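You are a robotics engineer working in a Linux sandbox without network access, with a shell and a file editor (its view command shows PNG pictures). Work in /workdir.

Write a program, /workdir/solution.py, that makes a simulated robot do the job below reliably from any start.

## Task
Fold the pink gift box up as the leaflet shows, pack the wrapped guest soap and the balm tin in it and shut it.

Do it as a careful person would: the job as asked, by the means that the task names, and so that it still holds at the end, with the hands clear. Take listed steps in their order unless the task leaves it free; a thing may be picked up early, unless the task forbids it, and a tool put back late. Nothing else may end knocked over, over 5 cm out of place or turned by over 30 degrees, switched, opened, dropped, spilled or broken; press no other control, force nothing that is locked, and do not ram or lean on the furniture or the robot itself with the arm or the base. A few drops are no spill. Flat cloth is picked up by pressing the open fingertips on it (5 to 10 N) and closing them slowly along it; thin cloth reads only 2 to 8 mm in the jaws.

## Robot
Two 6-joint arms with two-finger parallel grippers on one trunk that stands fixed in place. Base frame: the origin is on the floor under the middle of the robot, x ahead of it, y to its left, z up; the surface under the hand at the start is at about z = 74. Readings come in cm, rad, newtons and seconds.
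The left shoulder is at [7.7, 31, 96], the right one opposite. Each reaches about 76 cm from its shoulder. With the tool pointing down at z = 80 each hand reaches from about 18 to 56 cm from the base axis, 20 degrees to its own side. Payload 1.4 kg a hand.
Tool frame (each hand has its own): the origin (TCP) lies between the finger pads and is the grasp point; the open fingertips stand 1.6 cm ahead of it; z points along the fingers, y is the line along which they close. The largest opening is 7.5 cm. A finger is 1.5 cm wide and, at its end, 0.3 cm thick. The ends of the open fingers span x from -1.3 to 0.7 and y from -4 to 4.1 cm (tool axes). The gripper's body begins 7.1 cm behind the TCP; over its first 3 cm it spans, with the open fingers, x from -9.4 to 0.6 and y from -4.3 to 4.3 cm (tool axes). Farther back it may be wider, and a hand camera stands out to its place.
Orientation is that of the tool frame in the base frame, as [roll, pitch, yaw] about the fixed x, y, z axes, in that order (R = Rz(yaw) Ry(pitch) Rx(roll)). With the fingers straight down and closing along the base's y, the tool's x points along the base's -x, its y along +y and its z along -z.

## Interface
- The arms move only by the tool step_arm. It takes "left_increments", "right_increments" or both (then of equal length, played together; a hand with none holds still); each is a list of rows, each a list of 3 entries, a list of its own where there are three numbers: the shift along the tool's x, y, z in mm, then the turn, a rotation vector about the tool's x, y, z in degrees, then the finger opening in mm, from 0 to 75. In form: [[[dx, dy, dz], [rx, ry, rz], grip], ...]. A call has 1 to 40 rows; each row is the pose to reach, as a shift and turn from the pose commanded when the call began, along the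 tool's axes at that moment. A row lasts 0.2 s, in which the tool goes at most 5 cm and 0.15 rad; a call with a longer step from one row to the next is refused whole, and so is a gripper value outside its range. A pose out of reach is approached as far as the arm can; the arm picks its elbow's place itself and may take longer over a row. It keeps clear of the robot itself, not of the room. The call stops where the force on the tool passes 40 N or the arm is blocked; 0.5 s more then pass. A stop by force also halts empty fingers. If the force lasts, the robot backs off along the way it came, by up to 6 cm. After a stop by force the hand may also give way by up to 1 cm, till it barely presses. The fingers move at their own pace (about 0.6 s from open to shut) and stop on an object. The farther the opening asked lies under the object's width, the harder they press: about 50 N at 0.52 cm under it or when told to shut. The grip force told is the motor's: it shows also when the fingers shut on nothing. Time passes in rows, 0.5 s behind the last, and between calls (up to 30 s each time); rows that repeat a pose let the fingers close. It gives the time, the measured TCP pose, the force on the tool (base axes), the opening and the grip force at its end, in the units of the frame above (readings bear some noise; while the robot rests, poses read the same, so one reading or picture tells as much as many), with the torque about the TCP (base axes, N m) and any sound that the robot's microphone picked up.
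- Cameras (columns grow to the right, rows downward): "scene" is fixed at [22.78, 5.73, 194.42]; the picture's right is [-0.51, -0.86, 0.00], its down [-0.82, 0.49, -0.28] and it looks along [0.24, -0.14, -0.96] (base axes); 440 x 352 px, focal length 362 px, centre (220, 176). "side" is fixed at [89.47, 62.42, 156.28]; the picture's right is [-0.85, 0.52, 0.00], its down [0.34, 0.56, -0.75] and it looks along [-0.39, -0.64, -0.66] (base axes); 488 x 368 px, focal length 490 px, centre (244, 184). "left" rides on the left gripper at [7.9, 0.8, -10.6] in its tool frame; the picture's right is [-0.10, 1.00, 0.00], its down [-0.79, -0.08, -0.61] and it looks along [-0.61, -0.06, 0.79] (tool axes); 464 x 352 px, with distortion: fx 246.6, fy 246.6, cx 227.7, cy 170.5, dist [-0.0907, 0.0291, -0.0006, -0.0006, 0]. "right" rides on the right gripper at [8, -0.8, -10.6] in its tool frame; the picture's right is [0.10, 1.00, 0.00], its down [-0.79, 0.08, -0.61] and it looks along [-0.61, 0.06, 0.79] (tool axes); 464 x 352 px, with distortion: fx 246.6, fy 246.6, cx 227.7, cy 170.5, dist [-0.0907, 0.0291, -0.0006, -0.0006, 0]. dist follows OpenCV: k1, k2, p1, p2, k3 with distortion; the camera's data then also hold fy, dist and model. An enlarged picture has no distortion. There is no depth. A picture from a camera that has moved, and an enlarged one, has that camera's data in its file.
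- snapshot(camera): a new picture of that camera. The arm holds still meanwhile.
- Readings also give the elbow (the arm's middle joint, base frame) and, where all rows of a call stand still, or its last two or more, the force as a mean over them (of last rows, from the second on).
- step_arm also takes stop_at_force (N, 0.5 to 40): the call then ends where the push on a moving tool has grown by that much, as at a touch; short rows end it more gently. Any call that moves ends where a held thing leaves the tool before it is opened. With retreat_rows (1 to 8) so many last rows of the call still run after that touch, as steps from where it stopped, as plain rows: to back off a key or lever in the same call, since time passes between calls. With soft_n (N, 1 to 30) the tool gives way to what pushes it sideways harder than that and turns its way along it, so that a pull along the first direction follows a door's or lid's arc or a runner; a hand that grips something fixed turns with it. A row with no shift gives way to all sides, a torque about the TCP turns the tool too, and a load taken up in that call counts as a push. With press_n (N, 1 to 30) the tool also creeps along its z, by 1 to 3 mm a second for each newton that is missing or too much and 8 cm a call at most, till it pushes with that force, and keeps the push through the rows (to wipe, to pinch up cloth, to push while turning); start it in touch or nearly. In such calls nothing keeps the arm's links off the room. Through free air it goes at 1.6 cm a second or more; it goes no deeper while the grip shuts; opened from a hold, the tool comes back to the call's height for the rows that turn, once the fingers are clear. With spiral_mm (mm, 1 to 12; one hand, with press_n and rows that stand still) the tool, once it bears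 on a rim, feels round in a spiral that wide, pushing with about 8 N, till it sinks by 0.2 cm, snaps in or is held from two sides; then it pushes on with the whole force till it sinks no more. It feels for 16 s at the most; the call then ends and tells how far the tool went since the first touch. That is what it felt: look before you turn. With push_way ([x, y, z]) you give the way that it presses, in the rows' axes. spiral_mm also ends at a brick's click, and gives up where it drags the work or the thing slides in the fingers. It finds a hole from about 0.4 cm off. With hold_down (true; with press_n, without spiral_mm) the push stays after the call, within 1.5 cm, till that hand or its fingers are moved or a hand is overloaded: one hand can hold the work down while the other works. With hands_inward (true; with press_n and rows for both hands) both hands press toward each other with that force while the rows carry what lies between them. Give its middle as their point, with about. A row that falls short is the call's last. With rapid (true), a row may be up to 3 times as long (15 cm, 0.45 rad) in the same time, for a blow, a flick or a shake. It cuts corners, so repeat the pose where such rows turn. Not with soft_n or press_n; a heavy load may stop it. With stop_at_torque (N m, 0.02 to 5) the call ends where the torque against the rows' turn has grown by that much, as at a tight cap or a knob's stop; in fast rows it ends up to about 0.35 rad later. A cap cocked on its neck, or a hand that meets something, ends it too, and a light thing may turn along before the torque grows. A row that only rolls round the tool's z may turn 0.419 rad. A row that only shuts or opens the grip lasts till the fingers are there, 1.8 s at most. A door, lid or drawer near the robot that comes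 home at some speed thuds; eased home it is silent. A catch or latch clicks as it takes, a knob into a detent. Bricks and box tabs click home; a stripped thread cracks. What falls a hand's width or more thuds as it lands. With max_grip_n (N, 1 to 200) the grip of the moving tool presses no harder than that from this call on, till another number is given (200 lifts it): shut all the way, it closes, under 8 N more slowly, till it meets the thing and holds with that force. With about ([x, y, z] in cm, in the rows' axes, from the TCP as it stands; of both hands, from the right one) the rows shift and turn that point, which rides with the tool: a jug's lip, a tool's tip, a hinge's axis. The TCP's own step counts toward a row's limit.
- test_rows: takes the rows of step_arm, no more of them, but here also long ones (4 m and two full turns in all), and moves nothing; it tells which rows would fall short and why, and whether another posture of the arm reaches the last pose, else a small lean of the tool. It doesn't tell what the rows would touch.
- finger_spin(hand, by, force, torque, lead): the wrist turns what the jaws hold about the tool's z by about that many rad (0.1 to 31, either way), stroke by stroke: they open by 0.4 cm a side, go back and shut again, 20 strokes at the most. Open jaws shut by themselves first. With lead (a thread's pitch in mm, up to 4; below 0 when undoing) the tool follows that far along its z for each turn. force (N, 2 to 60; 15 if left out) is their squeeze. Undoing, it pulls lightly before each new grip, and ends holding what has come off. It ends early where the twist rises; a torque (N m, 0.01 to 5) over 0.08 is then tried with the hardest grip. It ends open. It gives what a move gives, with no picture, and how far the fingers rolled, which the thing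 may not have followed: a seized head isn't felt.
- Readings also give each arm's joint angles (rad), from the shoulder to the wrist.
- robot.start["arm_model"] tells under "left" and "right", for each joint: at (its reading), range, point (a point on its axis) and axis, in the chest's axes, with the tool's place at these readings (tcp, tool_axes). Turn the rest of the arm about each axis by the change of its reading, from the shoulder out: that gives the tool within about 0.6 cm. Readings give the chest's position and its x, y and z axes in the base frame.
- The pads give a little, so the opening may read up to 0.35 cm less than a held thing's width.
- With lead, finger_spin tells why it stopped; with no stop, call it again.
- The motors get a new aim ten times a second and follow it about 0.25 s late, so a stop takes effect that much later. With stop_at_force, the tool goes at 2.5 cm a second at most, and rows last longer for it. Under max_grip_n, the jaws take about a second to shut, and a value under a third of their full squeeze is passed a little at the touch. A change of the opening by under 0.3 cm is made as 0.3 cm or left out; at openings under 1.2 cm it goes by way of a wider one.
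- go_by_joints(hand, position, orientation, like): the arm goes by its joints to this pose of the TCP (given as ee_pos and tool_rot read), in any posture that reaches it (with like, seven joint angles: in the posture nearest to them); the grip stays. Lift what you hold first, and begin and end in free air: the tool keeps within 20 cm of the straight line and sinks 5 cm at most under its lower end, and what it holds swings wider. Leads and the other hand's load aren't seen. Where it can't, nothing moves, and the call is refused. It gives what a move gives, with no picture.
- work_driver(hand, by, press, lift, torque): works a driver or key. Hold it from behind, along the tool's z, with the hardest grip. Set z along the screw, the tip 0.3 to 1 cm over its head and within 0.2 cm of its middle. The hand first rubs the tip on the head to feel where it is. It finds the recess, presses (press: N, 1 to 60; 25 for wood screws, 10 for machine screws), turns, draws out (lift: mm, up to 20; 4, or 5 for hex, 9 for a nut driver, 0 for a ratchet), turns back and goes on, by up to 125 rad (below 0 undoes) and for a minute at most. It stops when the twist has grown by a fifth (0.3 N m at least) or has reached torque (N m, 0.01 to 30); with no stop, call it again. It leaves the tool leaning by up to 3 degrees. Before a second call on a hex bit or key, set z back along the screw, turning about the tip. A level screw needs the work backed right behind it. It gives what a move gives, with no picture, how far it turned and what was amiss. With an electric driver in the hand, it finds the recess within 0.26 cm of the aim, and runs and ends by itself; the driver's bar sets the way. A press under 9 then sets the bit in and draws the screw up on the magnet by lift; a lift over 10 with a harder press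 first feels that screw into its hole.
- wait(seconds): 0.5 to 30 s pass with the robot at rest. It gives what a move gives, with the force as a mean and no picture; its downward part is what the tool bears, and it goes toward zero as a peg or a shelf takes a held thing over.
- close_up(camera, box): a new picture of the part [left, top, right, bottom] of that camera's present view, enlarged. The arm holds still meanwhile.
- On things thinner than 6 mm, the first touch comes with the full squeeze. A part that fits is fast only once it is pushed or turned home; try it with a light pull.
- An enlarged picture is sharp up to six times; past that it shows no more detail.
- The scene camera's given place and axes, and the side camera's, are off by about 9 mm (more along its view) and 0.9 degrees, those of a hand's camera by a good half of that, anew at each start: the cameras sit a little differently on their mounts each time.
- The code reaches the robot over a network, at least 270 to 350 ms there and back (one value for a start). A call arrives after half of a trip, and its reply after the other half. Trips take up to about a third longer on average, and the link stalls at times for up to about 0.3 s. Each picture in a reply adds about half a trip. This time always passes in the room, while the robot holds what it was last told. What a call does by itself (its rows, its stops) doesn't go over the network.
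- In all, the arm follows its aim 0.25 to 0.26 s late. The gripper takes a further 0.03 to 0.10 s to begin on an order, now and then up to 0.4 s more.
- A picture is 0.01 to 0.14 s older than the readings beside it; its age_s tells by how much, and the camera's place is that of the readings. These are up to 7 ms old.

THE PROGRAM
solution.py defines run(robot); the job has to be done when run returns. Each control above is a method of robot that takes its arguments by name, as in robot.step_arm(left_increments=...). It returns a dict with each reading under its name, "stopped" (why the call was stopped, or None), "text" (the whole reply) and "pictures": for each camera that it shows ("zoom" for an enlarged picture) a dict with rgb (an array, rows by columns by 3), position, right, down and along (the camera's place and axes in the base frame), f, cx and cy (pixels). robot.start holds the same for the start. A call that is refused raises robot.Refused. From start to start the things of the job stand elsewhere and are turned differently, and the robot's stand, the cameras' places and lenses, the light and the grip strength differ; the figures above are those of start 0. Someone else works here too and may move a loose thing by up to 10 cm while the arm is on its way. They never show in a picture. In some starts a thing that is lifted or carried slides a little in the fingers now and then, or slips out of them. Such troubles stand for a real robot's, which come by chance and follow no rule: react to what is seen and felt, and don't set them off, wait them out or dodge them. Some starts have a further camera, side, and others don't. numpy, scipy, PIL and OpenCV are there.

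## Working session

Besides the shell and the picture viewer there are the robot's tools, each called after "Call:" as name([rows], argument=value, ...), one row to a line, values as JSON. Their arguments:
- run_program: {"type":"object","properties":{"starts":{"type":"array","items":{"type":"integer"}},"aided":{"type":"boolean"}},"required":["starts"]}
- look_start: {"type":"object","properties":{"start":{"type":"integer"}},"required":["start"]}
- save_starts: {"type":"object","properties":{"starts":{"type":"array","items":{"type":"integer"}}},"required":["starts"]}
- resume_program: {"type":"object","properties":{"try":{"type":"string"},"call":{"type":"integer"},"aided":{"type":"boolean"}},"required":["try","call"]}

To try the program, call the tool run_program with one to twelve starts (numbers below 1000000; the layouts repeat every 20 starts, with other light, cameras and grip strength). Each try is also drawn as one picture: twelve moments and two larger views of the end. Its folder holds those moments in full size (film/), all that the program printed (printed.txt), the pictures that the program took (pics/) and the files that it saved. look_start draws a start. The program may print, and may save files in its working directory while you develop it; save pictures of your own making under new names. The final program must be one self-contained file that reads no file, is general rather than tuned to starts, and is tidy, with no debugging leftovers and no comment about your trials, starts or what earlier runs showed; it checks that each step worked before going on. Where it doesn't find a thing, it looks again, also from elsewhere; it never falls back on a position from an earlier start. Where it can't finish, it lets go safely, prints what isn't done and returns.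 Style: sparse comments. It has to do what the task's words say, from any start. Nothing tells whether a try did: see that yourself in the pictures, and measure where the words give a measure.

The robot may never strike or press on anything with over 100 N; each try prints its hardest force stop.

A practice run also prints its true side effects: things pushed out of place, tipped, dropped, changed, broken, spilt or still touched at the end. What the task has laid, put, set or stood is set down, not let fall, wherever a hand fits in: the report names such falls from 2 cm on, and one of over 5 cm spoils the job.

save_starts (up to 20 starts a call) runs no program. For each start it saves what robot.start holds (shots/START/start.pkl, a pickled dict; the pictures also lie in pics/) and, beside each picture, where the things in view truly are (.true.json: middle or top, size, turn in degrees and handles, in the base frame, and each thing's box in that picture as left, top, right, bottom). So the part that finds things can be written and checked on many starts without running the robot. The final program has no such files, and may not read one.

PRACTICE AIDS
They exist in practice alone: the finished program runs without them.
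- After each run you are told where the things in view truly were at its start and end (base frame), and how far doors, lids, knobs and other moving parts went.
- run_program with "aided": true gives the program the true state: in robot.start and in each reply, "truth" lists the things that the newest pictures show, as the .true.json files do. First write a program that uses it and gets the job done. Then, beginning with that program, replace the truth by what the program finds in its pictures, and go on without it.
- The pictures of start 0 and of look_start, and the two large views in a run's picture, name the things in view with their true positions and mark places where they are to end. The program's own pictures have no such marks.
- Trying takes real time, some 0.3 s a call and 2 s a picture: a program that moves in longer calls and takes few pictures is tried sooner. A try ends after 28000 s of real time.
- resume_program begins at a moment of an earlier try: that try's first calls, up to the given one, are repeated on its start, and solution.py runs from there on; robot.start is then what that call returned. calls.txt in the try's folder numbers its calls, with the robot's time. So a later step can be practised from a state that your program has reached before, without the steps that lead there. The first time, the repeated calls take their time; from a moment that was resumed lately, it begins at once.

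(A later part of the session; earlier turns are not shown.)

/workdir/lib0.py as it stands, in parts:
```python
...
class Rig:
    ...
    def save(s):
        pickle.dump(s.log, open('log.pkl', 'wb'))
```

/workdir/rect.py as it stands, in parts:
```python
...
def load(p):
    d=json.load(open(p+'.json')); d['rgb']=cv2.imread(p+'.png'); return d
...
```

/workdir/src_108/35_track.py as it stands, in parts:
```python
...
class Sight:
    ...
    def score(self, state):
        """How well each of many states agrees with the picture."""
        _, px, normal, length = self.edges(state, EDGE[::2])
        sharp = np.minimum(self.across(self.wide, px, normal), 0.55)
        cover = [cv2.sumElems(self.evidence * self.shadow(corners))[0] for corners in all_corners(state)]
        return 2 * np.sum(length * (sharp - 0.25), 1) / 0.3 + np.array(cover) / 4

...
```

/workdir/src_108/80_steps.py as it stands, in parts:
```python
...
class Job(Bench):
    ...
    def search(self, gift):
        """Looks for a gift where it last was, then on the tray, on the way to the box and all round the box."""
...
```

```bash
cd /workdir; python - <<'E'
import json,glob,re,numpy as np,os
rows={}
for f in glob.glob('shots/*/pics/000_scene.json'):
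    s=int(re.search(r'(?:shots/)(\d+)',f).group(1))
    if s>=232: rows[s]=json.load(open(f))
out=[]
for s in sorted(rows):
    d=rows[s]
    side=os.path.exists(f'shots/{s}/pics/000_side.json')
    p=np.round(d['position']).astype(int)
    out.append(f"{s}:{p[0]},{p[1]},{p[2]}{'' if side else ' noside'}{' <<<' if d['along'][2]>-0.87 else ''}")
print(' | '.join(out))
E
cat src/35_track.py
```

```text
232:9,-69,149 <<< | 1000:12,6,192 | 1001:11,-10,177 | 1002:9,11,180 | 1003:28,22,188 | 1004:14,33,225 | 1005:12,20,214 | 1006:25,0,193 | 1007:-2,36,221 | 1008:22,-15,181 | 1009:1,-11,220 | 1010:8,17,186 | 1011:7,13,189 | 1012:2,21,177 | 1013:27,0,194 | 1014:2,3,175 | 1015:13,19,187 | 1016:19,9,180 | 1017:21,20,184 | 1018:-6,-13,211 | 1020:-2,29,220 | 1021:24,11,188 | 1022:10,3,182 | 1023:35,38,181 | 1024:66,-12,220 | 1025:7,22,212 | 1026:7,39,217 | 1027:5,22,188 | 1028:12,2,215 | 1029:2,5,182 | 1030:11,4,181 | 1031:0,-6,218 | 1032:-2,13,177 | 1033:8,-14,190 | 1034:21,7,181 | 1035:7,29,211 | 1036:19,-4,182 | 1037:11,-5,180 | 1038:9,-12,214 | 1039:15,33,221 | 1040:-8,-8,214 | 1041:2,12,184 | 1042:13,10,182 | 1043:34,20,187 | 1044:28,10,184 | 1045:73,-22,178 | 1046:23,26,187 | 1047:12,1,178 | 1048:26,8,181 | 1049:4,7,190 | 1050:10,19,189 | 1051:21,-4,188 | 1052:12,-74,143 <<< | 1053:2,-8,187 | 1054:18,38,181 | 1055:9,24,213 | 1056:8,0,178 | 1057:20,-11,181 | 1058:-12,-9,209 | 1059:23,13,186 | 1060:20,2,197 | 1061:-1,13,217 | 1062:0,12,215 | 1063:6,35,217 | 1064:28,7,231 | 1065:57,15,217 | 1066:12,18,185 | 1067:9,36,187 | 1068:17,13,179 | 1069:8,3,184 | 1070:35,23,193 | 1071:22,0,186 | 1072:101,-37,190 <<< | 1073:-10,-1,220 | 1074:25,19,180 | 1075:23,4,183 | 1076:6,9,176 | 1077:21,6,186 | 1078:12,-1,179 | 1079:31,8,191
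# ---------------------------------------------------------------- seeing the box in any state of folding

def make_creases():
    """For each point of the rim, the panel whose crease it lies on; 0 for a cut edge."""
    crease = np.zeros(len(RIM_PANEL), int)
    for i, (parent, pivot, axis, outline) in list(enumerate(PANELS.values()))[1:]:
        along, across = np.array(axis), np.array([-axis[1], axis[0]])
        ends = [p @ along for p in np.array(outline) if abs((p - pivot) @ across) < 0.01]
        crease[np.isin(RIM_PANEL, (i, NAMES.index(parent))) & (abs((RIM_UV - pivot) @ across) < 0.01)
               & (RIM_UV @ along > min(ends) - 0.1) & (RIM_UV @ along < max(ends) + 0.1)] = i
    return crease


RIM_CREASE = make_creases()
EDGE = np.nonzero((RIM_CREASE != RIM_PANEL) | (RIM_PANEL == 0))[0]


class Sight:
    """What a view tells about the box: where card is, and how sharply the picture changes across any line."""

    def __init__(self, view, clutter):
        self.view, self.start = view, view.T
        R, G, B = cv2.split(cv2.GaussianBlur(view.mended, (0, 0), 0.7) + 12)
        red, clear = np.log(R / G), view.hidden == 0
        gate = np.clip((np.log(B / G) + 0.3) / 0.15, 0, 1) * np.clip((0.95 - red) / 0.2, 0, 1) * np.clip((R - B) / 6, 0, 1)
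        card = cv2.morphologyEx(np.clip((red - 0.12) / 0.14, 0, 1) * gate, cv2.MORPH_CLOSE, disc(1))
        outlines = cv2.findContours(np.uint8(card > 0.5), cv2.RETR_EXTERNAL, cv2.CHAIN_APPROX_SIMPLE)[0]
        enclosed = cv2.drawContours(np.zeros_like(card), outlines, -1, 1, -1)
        self.evidence = np.maximum(2 * card - 1, enclosed - 1) * np.clip((R - 30) / 20, 0, 1) * clear * ~view.glare
        self.evidence[clutter & (self.evidence > 0)] = 0
        dx, dy = (cv2.Sobel(np.dstack([np.log(R + 10), 1.5 * red]), -1, *d, scale=1 / 8) for d in ((1, 0), (0, 1)))
        near = cv2.dilate(card, disc(2)) * cv2.erode(np.uint8(clear), disc(1))
        relief = np.dstack([(a * b).sum(2) for a, b in ((dx, dx), (dx, dy), (dy, dy))])
        relief *= (near / (relief[..., 0] + relief[..., 2] + 0.04 ** 2))[..., None]
        self.fine, self.wide = (cv2.GaussianBlur(relief, (0, 0), blur) for blur in (0.8, 2.0))

    @staticmethod
    def across(relief, px, normal):
        xx, xy, yy = np.moveaxis(sample(relief, px), -1, 0)
        return xx * normal[..., 0] ** 2 + 2 * xy * normal[..., 0] * normal[..., 1] + yy * normal[..., 1] ** 2

    def edges(self, state, which):
        """For many states, the rim's points in their panels and in the picture, their normals and their visible lengths."""
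        view, frames, panel = self.view, panel_frames(state).reshape(-1, len(NAMES), 4, 4), RIM_PANEL[which]
        eyes = (inv(frames) @ view.T[:, 3])[..., :3]
        uv, out, eye = RIM_UV[which], RIM_OUT[which], eyes[:, panel]
        cut_shows = (np.sum((eye[..., :2] - uv) * out, -1) > 0) & (RIM_CREASE[which] == 0)
        local = np.dstack([uv + 0 * eye[..., :2], np.where(cut_shows, 0, np.sign(eye[..., 2]) * CARD / 2)])
        axes = frames[:, panel, :3]
        points = np.sum(axes[..., :3] * local[:, :, None], -1) + axes[..., 3]
        px = view.project(points)
        along = view.project(points + 0.05 * (axes[..., 1] * out[:, :1] - axes[..., 0] * out[:, 1:])) - px
        length = norm(along, axis=-1) + 1e-9
        rays, shown = np.float32(np.swapaxes(points - view.T[:3, 3], 1, 2)), view.shows(points)
        short = 1 - 0.35 / norm(rays, axis=1)
        for i, (normals, limits) in enumerate(BOUNDS):
            d, e = np.float32(np.swapaxes(frames[:, i, :3, :3], 1, 2)) @ rays, np.float32(eyes[:, i, :, None])
            t = -e[:, 2] / (d[:, 2] + 1e-9)
            beyond = np.float32(normals) @ (e[:, :2] + t[:, None] * d[:, :2]) - np.float32(limits)[:, None]
            shown &= (beyond.max(1) > 0.1) | (t < 0) | (t > short) | (panel == i) | (RIM_CREASE[which] == i) & (i > 0)
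        fold = np.sum(axes[..., 2] * frames[..., :3, 2][:, RIM_CREASE[which]], -1)
        sharp = np.where(RIM_CREASE[which] > 0, np.clip(0.9 - fold, 0, 0.5), 1)
        return local, px, along[..., ::-1] * (1, -1) / length[..., None], 10 * length * shown * sharp

    def shadow(self, corners):
        """The pixels that panels with these corners cover."""
        mask = np.zeros(self.evidence.shape, np.uint8)
        for outline in np.split(np.int32(8 * self.view.project(corners).clip(-2000, 2000)), CORNER_SPLITS):
            cv2.fillConvexPoly(mask, outline, 1, shift=3)
        return mask

    def score(self, state):
        """How well each of many states agrees with the picture."""
        _, px, normal, length = self.edges(state, EDGE[::2])
        sharp = np.minimum(self.across(self.wide, px, normal), 0.55)
        cover = [cv2.sumElems(self.evidence * self.shadow(corners))[0] for corners in all_corners(state)]
        return 2 * np.sum(length * (sharp - 0.25), 1) / 0.3 + np.array(cover) / 4

    def match(self, state, reach):
        """Pairs the edges that should show with those found; returns their misfit, as a function, and their weights."""
        local, px, normal, length = (a[0] for a in self.edges(state, EDGE))
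        keep = (length > 0.3) | (length == length.max())
        panel, local, px, normal = RIM_PANEL[EDGE][keep], local[keep], px[keep], normal[keep]
        steps = np.arange(-reach - 1, reach + 2)
        sharp = self.across(self.fine, px[:, None] + steps[:, None] * normal[:, None], normal[:, None])
        best = steps[np.argmax(sharp * (1 - 0.5 * (steps / (reach + 1)) ** 2), 1)]
        peak = np.maximum(sharp - 0.5 * sharp.max(1, keepdims=True), 0) * (abs(steps - best[:, None]) <= 3) + 1e-9
        seen = px + (peak @ steps / peak.sum(1))[:, None] * normal

        def error(frames, x):
            return np.sum((self.view.project(place_points(frames, panel, local), self.start @ nudge(x)) - seen) * normal, 1)

        return error, np.clip(sharp.max(1) / 0.4 - 0.4, 0, 1) * np.minimum(length[keep] / 4, 1)


CORNER_PANEL = np.repeat(np.arange(len(NAMES)), [len(outline) for outline in OUTLINES])
CORNER_SPLITS = np.nonzero(np.diff(CORNER_PANEL))[0] + 1


def all_corners(state):
    frames = panel_frames(state).reshape(-1, len(NAMES), 4, 4)[:, CORNER_PANEL, :3]
    return np.sum(frames[..., :3] * np.concatenate(OUTLINES)[:, None], -1) + frames[..., 3]


class Tracker:
    """Finds the state of the box in a view from above and others, given the last one seen and the one expected."""

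    def __init__(self, views, seen, expected, free, table=None):
        self.sights = [Sight(view, table.covers(view) if table else False) for view in views]
        self.seen, self.expected, self.free = seen, expected, free
        self.slips = np.zeros((len(views), 6))

    def best(self, states):
        score = sum(sight.score(states) for sight in self.sights)
        for name in self.free:
            odd = np.minimum(abs(states[name] - self.expected[name]), 3 + abs(states[name] - self.seen[name]))
            score = score - 8 * np.log1p((odd / 8) ** 2)
        i = np.argmax(score)
        return score[i], {key: float(value[i] if np.ndim(value) else value) for key, value in states.items()}

    def slide(self, state, yaws, reach):
        """The state moved to where its shadow covers the card seen from above best."""
        sight, floor = self.sights[0], box_axes(state)[:3, 3]
        evidence, best = cv2.resize(sight.evidence, None, fx=0.25, fy=0.25, interpolation=cv2.INTER_AREA), (-np.inf,)
        pad = int(reach * sight.view.f / sight.view.depth(floor) / 4) + 1
        evidence = cv2.copyMakeBorder(evidence, *[pad] * 4, cv2.BORDER_CONSTANT, value=-0.2)
        for yaw, corners in zip(yaws, all_corners({**state, 'yaw': yaws})):
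            shape = cv2.resize(np.float32(sight.shadow(corners)), None, fx=0.25, fy=0.25, interpolation=cv2.INTER_AREA)
            _, top, _, at = cv2.minMaxLoc(cv2.matchTemplate(evidence, shape, cv2.TM_CCORR))
            best = max(best, (top - 0.2 * abs(yaw - state['yaw']), yaw, at))
        x, y, _ = sight.view.on_plane(sight.view.project(floor) + 4 * (np.array(best[2]) - pad), TABLE)[0]
        return {**state, 'x': x, 'y': y, 'yaw': best[1]}

    def scan(self, state, names):
        for name in names:
            low = -4 if name in ('front', 'back', 'outerL', 'outerR') else -28
            state = self.best({**state, name: np.r_[state[name], np.arange(low, 112, 7)]})[1]
        return state

    def scan_chains(self, state, changed):
        """Tries all shapes of a side that was rolled, and of the lid with its tuck."""
        first, second, _ = cuboid(range(0, 91, 10), range(0, 101, 10), (0,)).T
        for root, *rest in ('outerL', 'topL', 'innerL'), ('outerR', 'topR', 'innerR'), ('lid', 'tuck'):
            if set(rest) & set(changed):
                state = self.best({**state, root: np.r_[state[root], first], **{name: np.r_[state[name], second] for name in rest}})[1]
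        return state

    def refine(self, state, reaches):
        keys, start = [*PLACE, *self.free], state
        sigma = np.r_[3, 3, 10, [10] * len(self.free), [0.02] * 3, [0.0002] * 3, ([0.3] * 3 + [0.012] * 3) * (len(self.sights) - 1)]
        x = np.r_[np.zeros(len(keys)), self.slips.ravel()]

        def unpack(x):
            return {**start, **{key: start[key] + d for key, d in zip(keys, x)}}, x[len(keys):].reshape(-1, 6)

        def error(x):
            state, slips = unpack(x)
            frames = panel_frames(state)
            return np.concatenate([error(frames, slip) for error, slip in zip(errors, slips)])

        for reach in reaches:
            errors, weights = zip(*(sight.match(state, reach) for sight in self.sights))
            x, _ = robust_fit(error, np.concatenate(weights), x, sigma, 0.4 + reach / 4, 1)
            state, self.slips = unpack(x)
            for sight, slip in zip(self.sights, self.slips):
                sight.view.T = sight.start @ nudge(slip)
        return state

    def scan_place(self, state, size):
        steps = np.r_[cuboid(range(-2, 3), range(-2, 3), (0,)), cuboid(range(-1, 2), range(-1, 2), (-4, 4))] * size
        return self.best({**state, **{key: state[key] + d for key, d in zip(PLACE, steps.T)}})[1]

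    def run(self):
        seen, expected = self.seen, self.expected
        changed = [name for name in self.free if abs(expected[name] - seen[name]) > 8]
        yaws = np.arange(min(seen['yaw'], expected['yaw']) - 36, max(seen['yaw'], expected['yaw']) + 37, 3)
        starts = []
        for state in [expected] + [{**expected, **{name: seen[name] for name in changed}}] * bool(changed):
            moved = self.slide(state, yaws, 25)
            starts += [state, self.slide(moved, moved['yaw'] + np.arange(-3, 3.1, 1), 3)]
        state = self.best({key: np.array([start[key] for start in starts]) for key in expected})[1]
        for size, reaches in (0.9, (7, 4)), (0.5, (4, 3)):
            state = self.scan(self.scan_chains(self.scan_place(state, size), changed), self.free)
            state = self.refine(self.scan_place(state, size / 2), reaches)
        for top, inner in ('topL', 'innerL'), ('topR', 'innerR'):
            if top in self.free:
                state[top] = state[inner] = (state[top] + state[inner]) / 2
        flat = ['floor']
        for name in self.free:
            if PANELS[name][0] in flat and state[name] < 10:
                flat.append(name)
        self.free = [name for name in self.free if name not in flat]
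        return self.refine({**state, **dict.fromkeys(flat[1:], 0.0)}, (3,)) if flat[1:] else state

    def misfit(self, state):
        """How much of the card seen from above is at odds with the state, as a share of all; gifts may hide the floor."""
        sight = self.sights[0]
        floor = sight.view.project(apply(box_axes(state), cuboid((-5.6, 5.6), (-8, 8), (0, 2.5))))
        shadow, card = sight.shadow(all_corners(state)[0]), sight.evidence > 0.5
        card &= np.any([blob for blob in blobs(cv2.erode(np.uint8(card), disc(2)), 200) if shadow[blob].any()] + [shadow], 0)
        odd = (sight.evidence < -0.5) & (cv2.erode(shadow, disc(2)) > 0) | card & (cv2.dilate(shadow, disc(3)) == 0)
        return (cv2.fillConvexPoly(np.uint8(odd), cv2.convexHull(np.int32(floor)), 0).sum() + 100) / (card.sum() + 100)
```

```bash
cd /workdir; python - <<'E'
from PIL import Image, ImageDraw
import glob,json,os,numpy as np
ss=[1052,1072,1045,1024]
W=Image.new('RGB',(1760,720))
for i,s in enumerate(ss):
    for j,c in enumerate(('scene','side')):
        f=f'shots/{s}/pics/000_{c}.png'
        if os.path.exists(f):
            m=Image.open(f).convert('RGB').resize((440,352),Image.LANCZOS); ImageDraw.Draw(m).text((3,3),f'{s} {c}',fill='yellow')
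            W.paste(m,(i*440,j*360))
W.save('v/a.png')
n=0;P=[]
for d in glob.glob('shots/*'):
    f=d+'/pics/000_side.json'
    if os.path.exists(f): P.append(json.load(open(f))['position'])
    else: n+=1
P=np.array(P);print(n,len(P)); print(np.percentile(P,[0,10,25,50,75,90,100],axis=0).round())
for s in 232,1052,1072: print(s,np.round(json.load(open(f'shots/{s}/pics/000_side.json'))['position']))
E
cat src/55_plan.py
```

```text
0 120
[[ -34. -153.  136.]
 [  -2.  -96.  142.]
 [   7.  -82.  147.]
 [  20.  -48.  157.]
 [  82.   53.  166.]
 [ 102.   89.  187.]
 [ 138.  117.  232.]]
232 [ 99. -20. 149.]
1052 [ 85. -89. 162.]
1072 [  7.  -7. 180.]
# ---------------------------------------------------------------- choosing hand poses
# Each kind of room is scored so that 1 is ample and 0 is none.

UP = np.array([0, 0, 1.0])
TURNS = np.array([rz(azimuth) @ ry(-tilt) @ rz(spin - azimuth) @ DOWN
                  for tilt, n in ((0, 1), (12, 6), (24, 12), (36, 16), (48, 20), (60, 24), (72, 24))
                  for azimuth in np.arange(n) * 360 / n for spin in range(0, 360, 18)])
STEEP = TURNS[:, 2, 2] < -cos(40)


def any_turn(point):
    poses = np.tile(shift(*point), (len(TURNS), 1, 1))
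    poses[:, :3, :3] = TURNS
    return poses


def card_gap(points, state):
    columns = np.ascontiguousarray(points.reshape(-1, 3).T, np.float32)
    square = np.full(columns.shape[1], np.inf, np.float32)
    for T, (normals, limits) in zip(inv(panel_frames(state)), BOUNDS):
        planes = np.float32(np.r_[T[2:3], normals @ T[:2] - limits[:, None] * T[3]])
        beyond = planes[:, :3] @ columns + planes[:, 3:]
        square = np.minimum(square, beyond[0] ** 2 + beyond[1:].max(0).clip(0) ** 2)
    return np.sqrt(square).reshape(points.shape[:-1]) - CARD / 2


def block_gap(points, block):
    middle, half = block.mean(0), np.ptp(block, axis=0) / 2
    return np.sqrt(sum((abs(points[..., i] - middle[i]) - half[i]).clip(0) ** 2 for i in range(3)))


def robot_room(arm, poses, grip, others):
    """The room that each pose leaves to the joints' limits, to the robot's trunk and to other things."""
    centres, radii = arm.balls(poses, grip)
    mirrored = np.concatenate([centres[:, :-4, :1], abs(centres[:, :-4, 1:2]), centres[:, :-4, 2:]], -1)
    trunk = np.min([block_gap(mirrored, block) for block in (TRUNK, SHOULDER, MAST)], 0) - radii[:-4]
    things = np.full(len(poses), 2.0)
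    if others is not None:
        sizes = np.ceil(others[:, 3] / 0.5) * 0.5
        distance = np.min([cKDTree(others[sizes == size, :3]).query(centres, distance_upper_bound=size + 10)[0] - size
                           for size in np.unique(sizes)], 0)
        things = np.minimum(((distance - radii).min(1) - 0.5) / 2.5, 2)
    things = np.minimum(things, (arm.table.gap(centres) - radii).min(1) / 2)
    return np.array([arm.joints(poses)[1] / 0.25, (trunk.min(1) - 0.5) / 3, things])


def rooms(arm, poses, grip, states, others=None, spare=0.0, force=0 * UP):
    """As robot_room, and also the room to the card and the table."""
    room = robot_room(arm, arm.told(poses, force, 0 * UP), grip, others)
    if norm(force) > 1:
        room = np.minimum(room, robot_room(arm, poses, grip, others))
        room[0] = np.minimum(room[0], (0.36 - arm.give(arm.joints(poses)[0], force, 0 * UP)[1]) / 0.1)
    centres, radii = arm.balls(poses, grip)
    hand = hand_balls(grip)
    behind = np.r_[-hand[:, 2], [20] * (len(radii) - len(hand))]
    gap = np.min([centres[..., 2] - TABLE] + [card_gap(centres, state) for state in states], 0) - radii
    card = (gap + 0.3 * (spare == 0)) / (np.clip(0.15 * behind, 0.2, 1.5) + spare)
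    return np.r_[room, [card[:, (behind > 1.2) | (spare > 0)].min(1)]]


def strain(room):
    return np.exp(-3 * np.clip(room, -3, 1.3)).sum(0)


class Way:
    """A stage of a motion: the poses that would do, the box's states meanwhile, the opening and the pushes.

    The hand may turn so far from the stage before; with no turn it keeps its place in the list of poses."""

    def __init__(self, poses, states, grip=0.0, pushes=(), turn=28.0, extra=0.0):
        self.poses, self.states, self.grip, self.pushes, self.turn = np.array(poses), states, grip, pushes, turn
        self.force = sum((force for force, _ in pushes), 0 * UP)
        self.extra = extra + 0.01 * norm(np.cross(self.poses[:, :3, 2], self.force), axis=1)

    def step(self, T):
        step = Step(T, self.grip)
        for force, point in self.pushes:
            step = step.push(force, T[:3, 3] if point is None else point)
        return step


def choose(arm, ways, others=None, count=None):
    """The steps through the ways that leave the most room, and those rooms; the others stay for so many ways."""
    stages = []
    for way in ways:
        room = arm.joints(way.poses)[1]
        keep = (room > 0.03) | (len(room) < 100) | (room == room.max())
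        poses, spare = way.poses[keep], 0.6 * (not stages and len(ways) > 1)
        others = None if len(stages) == count else others
        room = rooms(arm, poses, way.grip, way.states, others, spare, way.force)
        total, link = strain(room) + way.extra[keep], None
        if stages:
            before, _, so_far, _ = stages[-1]
            trace = before[:, :3, :3].reshape(-1, 9) @ poses[:, :3, :3].reshape(-1, 9).T
            angle = np.degrees(np.arccos(np.clip((trace - 1) / 2, -1, 1)))
            sums = so_far[:, None] + 0.003 * angle + 0.1 * np.maximum(angle - way.turn, 0) ** 2
            if not way.turn:
                sums = so_far[:, None] + 1e6 * (1 - np.eye(len(poses)))
            total, link = total + sums.min(0), sums.argmin(0)
        stages.append((poses, room, total, link))
    i, steps, report = np.argmin(total), [], []
    for way, (poses, room, _, link) in zip(ways[::-1], stages[::-1]):
        steps.insert(0, way.step(poses[i]))
        report.insert(0, room[:, i])
        i = None if link is None else link[i]
    return steps, np.array(report)


def varied(way, T):
    """The way with a pose turned a little about the fingertips in many ways."""
    poses = np.tile(T, (250, 1, 1))
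    poses[1:, :3, :3] = rmat(np.random.default_rng(0).normal(0, 0.11, (249, 3))) @ T[:3, :3]
    return Way(poses, way.states, way.grip, way.pushes)


def swept(arm, steps):
    """The balls of an arm at all these steps, thinned out, with more room round its links."""
    balls = []
    for step in steps:
        centres, radii = arm.balls(np.array([step.pose, arm.told(step.pose, step.force, step.torque)]), step.grip)
        radii[-11:] += 1.5
        balls += [np.c_[c, radii] for c in centres]
    balls = np.concatenate(balls)
    return balls[np.unique(np.round(balls / (1.5, 1.5, 1.5, 0.7)), axis=0, return_index=True)[1]]


def crossings(paths, grip, state):
    """Whether the fingers pass through the card anywhere along each of these rows of poses."""
    balls = hand_balls(grip)
    points, crossed = spread(paths, balls[balls[:, 2] > -6, :3]), np.zeros(len(paths), bool)
    for T, (normals, limits) in zip(panel_frames(state), BOUNDS):
        local = (points - T[:3, 3]) @ T[:3, :3]
        a, b = local[:, :-1], local[:, 1:]
        at = np.nonzero(a[..., 2] * b[..., 2] < 0)
        met = a[at] + (b[at] - a[at]) * (a[at][:, 2] / (a[at][:, 2] - b[at][:, 2]))[:, None]
        crossed[at[0][(met[:, :2] @ normals.T - limits).max(1) < 0.4]] = True
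    return crossed


def way_out(arm, T, grip, state, others):
    """Poses that lead from T into open air on a few straight lines, with the most room."""
    best = [(0.0, [T])]
    for length in 2, 3, 5:
        if rooms(arm, best[0][1][-1][None], grip, [state], others, 4.0)[2:].min() > 0.9:
            break
        paths = []
        for _, (*_, end) in best:
            moves = np.r_[BALL[BALL[:, 2] >= 0], [-end[:3, 2]], 0.6 * BALL[BALL[:, 2] >= 0] - end[:3, 2]]
            moves *= length / norm(moves, axis=1)[:, None]
            shares = np.linspace(0, 1, 4)
            for turn in np.r_[[0 * UP], 0.05 * length * np.array([np.cross(UP, end[:3, 2])])]:
                paths += [[pose(R @ end[:3, :3], end[:3, 3] + t * move) for t, R in zip(shares, rmat(np.outer(shares, turn)))]
                          for move in moves]
        paths = np.array(paths)
        room = rooms(arm, paths[:, 1:].reshape(-1, 4, 4), grip, [state], others, length / 3)
        cost = (strain(room) + 3 * (room[0] < 0.15) + 30 * np.clip(0.2 - room[3], 0, 0.5)).reshape(-1, 3) @ (1, 1, 2)
        cost += 20 * crossings(paths, grip, state) - 0.01 * (paths[:, -1, :3, 3] - T[:3, 3]) @ (UP - T[:3, 2])
        cost += np.repeat([cost for cost, _ in best], len(paths) // len(best))
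        best = [(cost[i], best[i * len(best) // len(paths)][1] + [paths[i, -1]]) for i in np.argsort(cost)[:5]]
    return best[0][1]


def route(arm, start, goal, grip, state, others):
    """Poses that lead through the air from one step to another."""
    leave, arrive = (way_out(arm, step.pose, step.grip, state, others) for step in (start, goal))
    qa, qb = arm.joints(leave[-1])[0], arm.joints(arrive[-1])[0]
    t = np.linspace(0, 1, 17)[1:-1, None]
    random, bends, best = np.random.default_rng(0), np.zeros((1, 2, 6)), None
    for scatter in (0.5, 0.4, 0.25, 0.15, 0.1):
        qs = qa + t * (qb - qa) + bends[:, :1] * np.sin(np.pi * t) + bends[:, 1:] * np.sin(2 * np.pi * t)
        poses = arm.chain(np.clip(qs, arm.range[:, 0] + 0.15, arm.range[:, 1] - 0.15).reshape(-1, 6))[0] @ TIP
        room = rooms(arm, poses, grip, [state], others, 1.5)
        room, poses = room.reshape(4, len(bends), -1), poses.reshape(len(bends), -1, 4, 4)
        room[0] *= 3
        room[3, crossings(poses, grip, state), 0] = -0.5
        i = np.argmin(strain(room).sum(1) + 0.2 * (bends ** 2).sum((1, 2)))
        best, least = poses[i], room[1:, i].min()
        if least > 0.75:
            break
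        bends = bends[i] + scatter * random.normal(size=(40, 2, 6)) * (np.arange(40) > 0)[:, None, None] * [[1], [0.4]]
    if least < 0.2:
        raise Trouble('no free way was found for the %s arm' % arm.name)
    return leave, list(best), arrive[::-1]


def watch_step(arm, points, state, others, scene_eye, heading, slope=42):
    """A step from which the hand's camera sees the points, and that leaves the scene camera's view of them free."""
    centre = (points.min(0) + points.max(0)) / 2
    ideal = 15 + 1.25 * norm(points - centre, axis=1).max()
    eye = inv(TIP) @ arm.mount
    sight = eye[:3, :3] @ (0, -sin(14), cos(14))
    miss = np.degrees(np.arccos(np.clip(TURNS @ sight @ (rz(heading) @ ry(slope))[:, 0], -1, 1)))
    near, distances = np.argsort(miss)[:500], ideal * np.array([0.8, 1, 1.2])
    poses = np.concatenate([any_turn(centre)[near] @ shift(*-(eye[:3, 3] + d * sight)) for d in distances])
    cost = np.tile((miss[near] / 35) ** 2, 3) + np.repeat([0.2, 0, 0.15], len(near))
    keep = np.argsort(cost + 10 * np.maximum(0, 0.2 - arm.joints(poses)[1]))[:300]
    poses, cost = poses[keep], cost[keep]
    centres, radii = arm.balls(poses, 7.5)
    rays = points[::1 + len(points) // 24] - scene_eye
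    rays /= norm(rays, axis=1)[:, None]
    aside = np.sum((centres - scene_eye) ** 2, -1)[..., None] - ((centres - scene_eye) @ rays.T) ** 2
    hidden = (aside < (radii[:, None] + 1.5) ** 2).any(1).mean(1)
    return Step(poses[np.argmin(cost + 3 * hidden + 4 * strain(rooms(arm, poses, 7.5, [state], others, 4.0)))], 7.5)
```

View /workdir/v/a.png

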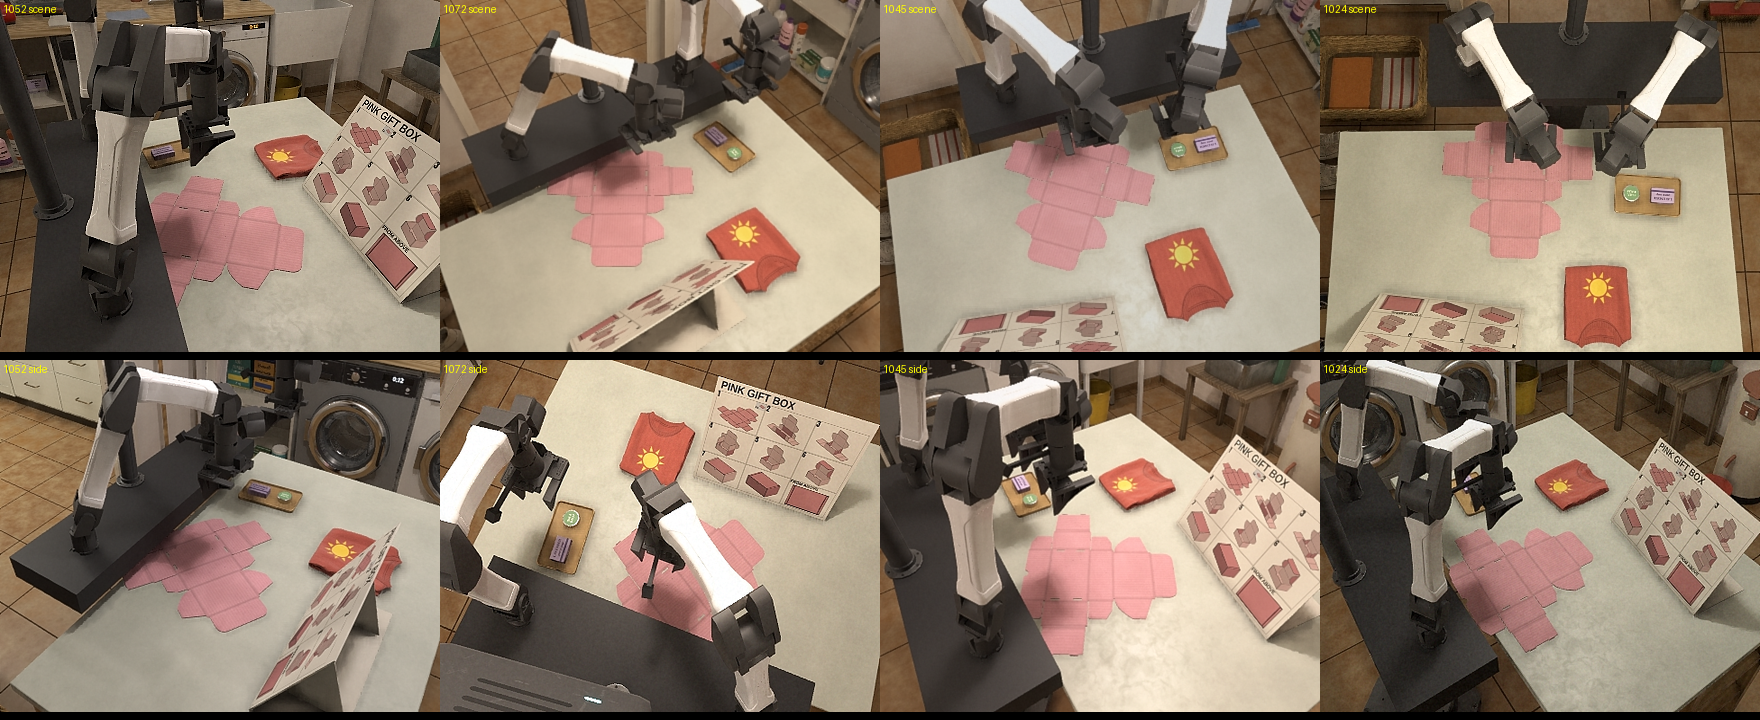

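```bash
cd /workdir
cat dev.py; cat ex/full.py; cat mk.sh; cat lg.py; sed -n 1,200p src/40_arm.py | grep -n "def \|^[A-Z_]* =" ; grep -n "scene" src/*.py | grep -v "^src/50"
```

```text
def wrap(a): return (a + 180) % 360 - 180
# ---- development harness (not part of the final program)
import pickle, os, sys, time
np.set_printoptions(precision=2, suppress=True, linewidth=170)
GIFT_NAMES = {'soap': 'wrapped guest soap', 'tin': 'balm tin'}
def say(*a, **k):
    with open('log.txt', 'a') as f: print(*a, **k, file=f)
class Spy:
    def __init__(s, robot):
        s._r = robot; s.start = robot.start; s.Refused = robot.Refused; s.n = 0; s.T = {}; s.log = []; s.clock = 0; s.seen(robot.start)
    def seen(s, r):
        for t in r.get('truth', []) or []: s.T[t['name'].replace('pink gift box', 'box').strip()] = dict(t, n=s.n)
        s.clock = r.get('clock', s.clock)
    def __getattr__(s, name):
        def f(**kw):
            r = getattr(s._r, name)(**kw); s.n += 1; s.seen(r); s.last = r
            if name in ('step_arm', 'wait'):
                for l in r['text'].split('\n'):
                    if l.strip() and not l.startswith(('clock', 'left_', 'right_', 'chest', 'right joints', 'left joints')) and 'so far' not in l: say(f' [{s.n}]>>', l.replace('out of reach, approached as far as the arm can','OOR').replace('; the commanded pose is now the measured one','')[:110], end=' ')
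            if 'box' in s.T:
                with open('trace.txt', 'a') as f: f.write(f"{s.n} {s.clock:.0f} {name} " + fmt(s.truth()) + ''.join(' | %s %s %.0f' % (k[-4:], np.array(s.T[k]['centre']), s.T[k]['yaw']) for k in GIFT_NAMES.values() if k in s.T) + ''.join(' | %s w%.2f g%.0f %s' % (a, r.get(a + '_width', 0), r.get(a + '_gripper_force', 0), np.array(r.get(a + '_ee_pos', [0])).round(1)) for a in ('left', 'right')) + '\n')
            return r
        return f
    def angles(s):
        short = lambda k: k[4:].replace('left ', 'L').replace('right ', 'R').replace(' wall', '').replace('wall ', '').replace('front ear', 'fe').replace('back ear', 'be').replace('lid ', '').replace(' flap', '')
        return ' '.join(f"{short(k)}={t['now']:.0f}" + ('?' if t['n'] < s.n - 1 else '') for k, t in s.T.items() if 'now' in t and abs(t['now']) > .7)
    def truth(s):
        b = s.T['box']; st = dict(x=b['centre'][0], y=b['centre'][1], yaw=wrap(b['yaw'] + 90))
        for k, t in s.T.items():
            if 'now' in t:
                w = k[4:].split(); side = {'left': 'L', 'right': 'R'}.get(w[0], '')
                if side: w = w[1:]
                nm = ' '.join(w[:2]) if 'ear' in w else 'top' if 'top' in w else 'wing' if 'wing' in w else 'tuck' if 'tuck' in w else w[0]
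                if nm + side in PANELS: st[nm + side] = t['now']
        F = panel_frames(dict(st, x=0, y=0, yaw=0)); A = [0j]; B = [complex(*b['centre'][:2])]
        for k, i, c in (('lid', 'lid', (17.92, 0)), ('left inner wall', 'innerL', (0, 19.66)), ('right inner wall', 'innerR', (0, -19.66)), ('left outer wall', 'outerL', (0, 12.24)), ('right outer wall', 'outerR', (0, -12.24)), ('front wall', 'front', (-9.05, 0)), ('back wall', 'back', (9.05, 0))):
            t = s.T.get('box ' + k)
            if t and t['n'] == b['n'] and i in ('outerL', 'outerR', 'front', 'back'): A.append(complex(*apply(F[NAMES.index(i)], (*c, 0))[:2])); B.append(complex(*t['centre'][:2]))
        if len(A) > 2:
            A = np.array(A); B = np.array(B); r = np.sum((B - B.mean()) * np.conj(A - A.mean())); st['yaw'] += np.clip(wrap(np.degrees(np.angle(r)) - st['yaw']), -.5, .5)
        return st
    def box(s):
        st = s.truth(); T = s.T['gauge']['T'] @ box_axes(st)
        return dict(st, x=T[0, 3], y=T[1, 3], yaw=np.degrees(np.arctan2(T[1, 0], T[0, 0])))
    def set_gauge(s, box): s.T['gauge'] = dict(T=box_axes(box) @ inv(box_axes(s.truth())))
def freeze(o):
    d = dict(o.__dict__); d.pop('robot', None); d.pop('rig', None); d.pop('table', None); return d
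def ck_key(rig): return ' '.join('%.2f' % v for a in rig.arms for v in np.insert(a.q, 2, 0))
def checkpoint(name, rig, **extra):
    arms = [dict(freeze(a), step=a.step.__dict__) for a in rig.arms]
    d = {k: v for k, v in freeze(rig).items() if k not in ('left', 'right', 'arms')}
    pickle.dump(dict(arms=arms, rig=d, extra=extra, n=rig.robot.n, T=rig.robot.T), open(f'ck_{name}.pkl', 'wb'))
    open(f'ck_{name}.key', 'w').write(ck_key(rig))
    pass
def restore(path, robot):
    c = pickle.load(open(path, 'rb')); rig = Rig.__new__(Rig); rig.__dict__.update(c['rig']); rig.robot = robot
    arms = []
    for d in c['arms']:
        a = Arm.__new__(Arm); a.__dict__.update(d); a.step = Step(**a.step); a.skews = np.cross(np.eye(3), a.axes[:, None]); arms.append(a)
    rig.left, rig.right = rig.arms = tuple(arms); robot.n = c['n']; robot.T = {**c['T'], **robot.T}
    return rig, c['extra']
def tipin(arm, state): return (inv(box_axes(state)) @ arm.now())[:3, 3]
def fmt(st): return ' '.join(f'{k}={v:.1f}' if k in ('x', 'y', 'yaw') else f'{k}={v:.0f}' for k, v in st.items() if abs(v) > .7)
def tell(steps, room, state=None, every=1):
    B = inv(box_axes(state)) if state else np.eye(4)
    for s, r in list(zip(steps, room))[::every]:
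        T = B @ s.pose; z = T[:3, 2]; tilt = np.degrees(np.arccos(-z[2])); az = np.degrees(np.arctan2(z[1], z[0]))
        S = (rz(az) @ ry(-tilt) @ DOWN).T @ T[:3, :3]
        print('  p%5.1f%6.1f%5.1f az%5.0f tilt%3.0f spin%5.0f' % (*T[:3, 3], az, tilt, np.degrees(np.arctan2(S[1, 0], S[0, 0]))), np.minimum(r, 2).round(1))
class FakeRobot:
    Refused = Exception
    def __init__(s, st): s.start = st

def thaw(cls, d):
    o = cls.__new__(cls); o.__dict__.update(d); return o
def pack_view(v): return dict(rgb=v.rgb, T=v.T, f=v.f, dist=v.dist, cx=v.centre[0] + .5, cy=v.centre[1] + .5, hidden=v.hidden)
def unpack_view(d):
    v = View(d, d['T']); v.hidden = d['hidden']; return v
def short(k): return k.replace('front ear', 'fe').replace('back ear', 'be').replace('outer', 'o').replace('inner', 'i').replace('top', 't').replace('wing', 'w')
def diff(a, b, tol=1.5): return ' '.join(f'{k}={v:.1f}' if k in PLACE else f'{short(k)}={v:.0f}' for k, v in a.items() if abs(v - b.get(k, 0)) > (.3 if k in 'xy' else tol))
def errors(st, truth):
    e = {k: st[k] - truth[k] for k in st}
    for k in 'LR': e['top' + k] += e.pop('inner' + k)
    return ' '.join(f'{short(k)}{v:+.1f}' if k in PLACE else f'{short(k)}{v:+.0f}' for k, v in e.items() if abs(v) > (.35 if k in 'xy' else 1.3 if k == 'yaw' else 5 if k in ('front', 'back', 'lid') else 14))
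class Dev(Job):
    use_truth = False; stop = None; tag = ''
    def true_state(s): return {**dict.fromkeys(NAMES[1:], 0.), **s.rig.robot.box()}
    def track(s, views, free):
        rec = dict(tag=s.tag, seen=s.seen, expected=s.state, truth=s.true_state(), views=[pack_view(v) for v in views], free=list(free))
        st, misfit = Job.track(s, views, free); clear = misfit < .07; n = s.rig.robot.n; bad = errors(st, rec['truth'])
        if len(views) > 1 and (bad or not clear or s.keep): pickle.dump(rec, open(f'obs_{n:04d}.pkl', 'wb'))
        if len(views) > 1 and (bad or not clear): say(f'\n   err{n}', bad, '' if clear else 'UNCLEAR%.2f' % misfit, end='')
        return st, misfit
    keep = False; last = None
    def observe(s):
        r = s.rig.robot; before = s.last or s.seen; Job.observe(s); truth = s.last = s.true_state()
        if s.use_truth: s.state = s.seen = truth
        say('\n  =>', diff(truth, before), f'[n{r.n} t{r.clock:.0f}]'); s.ck()
    def has_moved(s, *a):
        old = s.state; m = Job.has_moved(s, *a)
        if m: say('MOVED', (place_of(s.state) - place_of(old)).round(1), 'err', (place_of(s.state) - place_of(s.true_state())).round(1), end=' ')
        return m
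    def true_gifts(s):
        r = s.rig.robot
        return {k: r.T['gauge']['T'] @ pose(rz(r.T[n]['yaw']), np.r_[r.T[n]['centre'][:2], r.T[n]['foot_top_z'][0]]) for k, n in GIFT_NAMES.items() if n in r.T}
    def spot(s, gift, views, centre, reach, cell=.25):
        ok = Job.spot(s, gift, views, centre, reach, cell); T = s.true_gifts().get(gift.name, np.eye(4))
        say('spot', (gift.pose - T)[:2, 3].round(1) if ok else 'NONE', end=' ')
        if not ok or norm((gift.pose - T)[:2, 3]) > .7: pickle.dump(dict(name=gift.name, truth=s.true_state(), views=[pack_view(v) for v in views], gifts=s.true_gifts(), centre=centre), open(f'gift_{s.rig.robot.n:04d}.pkl', 'wb'))
        return ok
    def next_step(s):
        n = Job.next_step(s); s.tag = n and n[0].__name__ + ' ' + n[1]
        if s.stop and s.tag and s.tag.startswith(s.stop): raise Trouble('stop')
        if n and getattr(s, 'said', None) != (s.tag, s.rig.robot.n): s.said = (s.tag, s.rig.robot.n); say('#', s.tag, end=' ')
        return n
    def drag(s, place): say('drag', np.round(place), end=' '); Job.drag(s, place)
    def carry(s, place): say('carry', np.round(place), end=' '); Job.carry(s, place)
    def begin(s, task):
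        room = s.plan(task)[2]; say('room', room[:-1].min(0).round(1), room[-1].round(1), end=' '); return Job.begin(s, task)
    def follow(s, worker, steps, pace=.8, feel=False):
        s.following = (worker, s.true_state()); s.lag = 0; s.wide = 0
        try: Job.follow(s, worker, steps, pace, feel)
        finally: s.following = None; say('lag%.1f' % s.lag + ('w%.1f' % s.wide) * bool(s.wide > .6), end=' ')
    following = None
    def must(s, paths, **o):
        try: Job.must(s, paths, **o)
        finally:
            if s.following:
                t = s.true_state(); name = s.tag.split(' ', 1)[1]; keys = {'inner': ['outer' + name[-1], 'top' + name[-1], name], 'lid': ['lid', 'tuck'], 'tuck': ['lid', 'tuck']}.get(name.rstrip('LR'), [name])
                w = s.following[0]; s.lag = max(s.lag, norm((w.step.pose - w.now())[:3, 3])); s.wide = max(s.wide, w.width - w.step.grip)
                if name == 'back' and w is s.left: keys = ['back', 'lid']
                say('/'.join('%.0f' % t[k] for k in keys), end=' ')
    def back_off(s): say('\n  !! back off', end=' '); Job.back_off(s)
    def ck(s):
        d = {k: v for k, v in s.__dict__.items() if k in ('state', 'seen', 'done', 'tries')}
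        checkpoint(f'{s.rig.robot.n:04d}', s.rig, job=d, gifts={k: g.pose for k, g in s.gifts.items()})
def resume(robot, path, cls=None):
    robot = Spy(robot); rig, ex = restore(glob.glob('/workdir/runs/' + path)[-1], robot)
    rig.stopped = ''; d = pickle.load(open(sorted(glob.glob('/workdir/runs/*_' + path.split('/')[0].split('_')[-1] + '/table.pkl'))[-1], 'rb')); table = Table([unpack_view(v) for v in d['views']], d['blank']); job = (cls or Dev)(rig, ex['job']['state'], table); job.__dict__.update(ex['job'])
    for k, T in ex['gifts'].items(): job.gifts[k].pose = T
    return job
def fresh(robot, cls=None):
    robot = Spy(robot); rig = Rig(robot); T0 = globals()['Table']
    def Tab(views, blank): pickle.dump(dict(views=[pack_view(v) for v in views], blank=blank), open('table.pkl', 'wb')); return T0(views, blank)
    globals()['Table'] = Tab; blank, table = survey(rig); globals()['Table'] = T0
    robot.set_gauge(blank); say('cal', fmt(blank), 'gauge', twist(robot.T['gauge']['T']), 'n', robot.n)
    job = (cls or Dev)(rig, blank, table); job.ck(); return job
def finish(job):
    try: job.run(); print('DONE', end=' '); job.withdraw()
    except Trouble as t: print('FAILED', t, end=' ')
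    print(job.tag, f't={job.rig.robot.clock:.0f} n={job.rig.robot.n} cpu={time.process_time():.0f}', {k: v for k, v in job.tries.items() if v > 1})
import glob
def auto_resume(robot, run='*', cls=None):
    q = np.array([*robot.start['left_joint angles'], *robot.start['right_joint angles']])
    fs = sorted(glob.glob(f'/workdir/runs/{run}/ck_*.key'))[::-1]; f = min(fs, key=lambda f: round(abs(np.array(open(f).read().split(), float) - q).max(), 2))
    say('resumed', f); return resume(robot, f[len('/workdir/runs/'):-3] + 'pkl', cls)
class Verbose(Dev):
    def must(s, paths, **o):
        try: Job.must(s, paths, **o)
        finally:
            if s.following:
                w = s.following[0]; r = s.rig.robot.last; t = s.true_state(); B = box_axes(s.state)[:3, :3]; goal = paths[w][-1]
                low = lambda T, g: min(apply(T, cuboid((0,), (-g / 2, g / 2), (0,))), key=lambda p: p[2])
                e = twist(inv(w.read) @ w.aim); name = s.tag.split(' ', 1)[1]
                say('\n   v%d a%.0f' % (s.rig.robot.n, t.get(name, 0)), 'tip', (B.T @ (low(w.now(), w.width) - low(goal.pose, goal.grip))).round(1), 'z%.1f' % (low(w.now(), w.width)[2] - TABLE),
                    'rot%.0f' % np.degrees(norm(twist(inv(goal.pose) @ w.now())[3:])), 'lead%.1f/%.2f' % (norm(e[:3]), norm(e[3:])), 'q', w.q.round(2), 'F', (B.T @ r[w.name + '_wrist_force']).round(0), 'want', (B.T @ -goal.force).round(0), end=' ')
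def adopt(robot, path, cls=Verbose):
    job = resume(robot, path, cls)
    for arm in job.rig.arms: arm.note(robot.start); arm.forget_aim(); arm.step.grip = 7.5 if arm.width > 7 else arm.step.grip
    job.rig.look_down(); job.state = job.seen = job.true_state(); job.observe(); return job
def run(robot): finish(fresh(robot))
#!/bin/bash
# mk.sh [experiment]: build solution.py
if [ -z "$1" ]; then cat src/*.py > solution.py; else (echo "import os; os.environ['OMP_NUM_THREADS']=os.environ['OPENBLAS_NUM_THREADS']='1'"; cat src/[1-9]*.py dev.py ex/$1.py) > solution.py; fi
python -m py_compile solution.py
python /workdir/lint.py
#!/usr/bin/env python
# lg.py RUNGLOB [regex|-] [width] [full]: one line per op
import sys,re,glob
pat=sys.argv[2] if len(sys.argv)>2 and sys.argv[2]!='-' else ''; W=int(sys.argv[3]) if len(sys.argv)>3 else 200; full=len(sys.argv)>4
for f in sorted(glob.glob('/workdir/runs/'+sys.argv[1].replace(':','_start')+'/log.txt')):
    t=re.sub(r'\s+',' ',open(f).read()); print('==',f.split('/')[-2])
    t=re.sub(r'\[ ','[',t); t=re.sub(r' \]',']',t); t=re.sub(r'(\d)\.(?=[ \]])',r'\1',t); t=t.replace('-0 ','0 ').replace('the arm would meet','meets')
    op=''
    for l in re.findall(r'.*?\[n\d+ t\d+\]|.+$',t):
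        l=l.strip(); a,_,b=l.partition('=>')
        m=re.search(r'# (\w+ \w+( ear.)?)',l); op=m.group(1) if m else op
        if not re.search(pat,op+' '+l): continue
        if not full:
            a=re.sub(r'(?<![\[\d.-])(?:-?\d+(?:/-?\d+)* ){6,}(?![\d. -]*\])',lambda m:(lambda v:'~'+max(v,key=lambda x:sum(map(int,x.split('/'))))+'>'+v[-1]+' ')(m.group(0).split()),a)
            a=re.sub(r'room \[([^]]*)\] \[([^]]*)\]',lambda m:'r%.1f/%.1f'%(min(map(float,m.group(1).split()[:3]+m.group(2).split()[:3])),min(float(m.group(1).split()[3]),float(m.group(2).split()[3]))),a)
        print(a[:W].replace('# ',''),'=>',re.sub(r' t\d+\]',']',b.strip())[-110:])
4:TIP = shift(z=1.6)
5:BEAM = cuboid((-6, 16), (-43, 43), (82, 89.3))
6:TRUNK = cuboid((-6, 16), (-43, 43), (70, 89.3))
7:SHOULDER = cuboid((0, 12), (25, 35), (89, 103))
8:MAST = cuboid((-6, 8), (-6, 6), (89, 170))
9:BALL = cuboid((-1, 0, 1), (-1, 0, 1), (-1, 0, 1))
10:BALL = BALL[BALL.any(1)] / norm(BALL[BALL.any(1)], axis=1)[:, None]
13:USUAL_ERROR = np.r_[np.zeros(6), 0.001, 0.001, 0.005, 0.011, np.zeros(11)]
14:ERROR_SPREAD = np.r_[[0.02] * 6, 0.003, 0.003, 0.01, 0.01, [0.4] * 3, [0.005] * 2, [0.8] * 3, [0.012] * 3]
15:JOINT_STIFFNESS = np.array([80, 80, 80, 10, 10, 10.0])
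16:MOST_GIVE = 0.29
22:    def __init__(self, pose, grip=None, force=(0, 0, 0), torque=(0, 0, 0)):
25:    def toward(self, other, t):
29:    def push(self, force, point):
33:    def placed(self, T):
37:def hand_hulls(width):
48:def hand_balls(width):
64:    def __init__(self, start, name):
85:    def note(self, reply):
91:    def chain(self, q):
103:    def balls(self, poses, width):
109:        def toward(angle):
119:    def joints(self, poses):
139:    def loads(self, q):
148:    def sag(self, q, error, loads=None):
153:    def base(self, error):
156:    def true_tool(self, q, error, loads=None):
159:    def now(self):
163:    def camera(self):
166:    def give(self, q, force, torque):
172:    def told(self, poses, force, torque):
180:    def order(self, step):
183:    def forget_aim(self):
186:    def hulls(self, own_view=False):
src/55_plan.py:186:def watch_step(arm, points, state, others, scene_eye, heading, slope=42):
src/55_plan.py:187:    """A step from which the hand's camera sees the points, and that leaves the scene camera's view of them free."""
src/55_plan.py:199:    rays = points[::1 + len(points) // 24] - scene_eye
src/55_plan.py:201:    aside = np.sum((centres - scene_eye) ** 2, -1)[..., None] - ((centres - scene_eye) @ rays.T) ** 2
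src/70_job.py:117:        self.go(arm, watch_step(arm, points, self.state, self.in_the_way(arm), self.rig.scene_pose[:3, 3], heading, slope))
src/90_run.py:8:            first.T = rig.scene_pose
```

Call:
save_starts(starts=[1092,1112,1132,1152,1172,1192,1212,1232,1252,1272,1292,1312])

```text
shots/1092: start.pkl, pics/000_scene.true.json, pics/000_right.true.json, pics/000_left.true.json, pics/000_side.true.json
shots/1112: start.pkl, pics/000_scene.true.json, pics/000_right.true.json, pics/000_left.true.json, pics/000_side.true.json
shots/1132: start.pkl, pics/000_scene.true.json, pics/000_right.true.json, pics/000_left.true.json, pics/000_side.true.json
shots/1152: start.pkl, pics/000_scene.true.json, pics/000_right.true.json, pics/000_left.true.json, pics/000_side.true.json
shots/1172: start.pkl, pics/000_scene.true.json, pics/000_right.true.json, pics/000_left.true.json, pics/000_side.true.json
shots/1192: start.pkl, pics/000_scene.true.json, pics/000_right.true.json, pics/000_left.true.json, pics/000_side.true.json
shots/1212: start.pkl, pics/000_scene.true.json, pics/000_right.true.json, pics/000_left.true.json, pics/000_side.true.json
shots/1232: start.pkl, pics/000_scene.true.json, pics/000_right.true.json, pics/000_left.true.json, pics/000_side.true.json
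shots/1252: start.pkl, pics/000_scene.true.json, pics/000_right.true.json, pics/000_left.true.json, pics/000_side.true.json
shots/1272: start.pkl, pics/000_scene.true.json, pics/000_right.true.json, pics/000_left.true.json, pics/000_side.true.json
shots/1292: start.pkl, pics/000_scene.true.json, pics/000_right.true.json, pics/000_left.true.json, pics/000_side.true.json
shots/1312: start.pkl, pics/000_scene.true.json, pics/000_right.true.json, pics/000_left.true.json, pics/000_side.true.json
```

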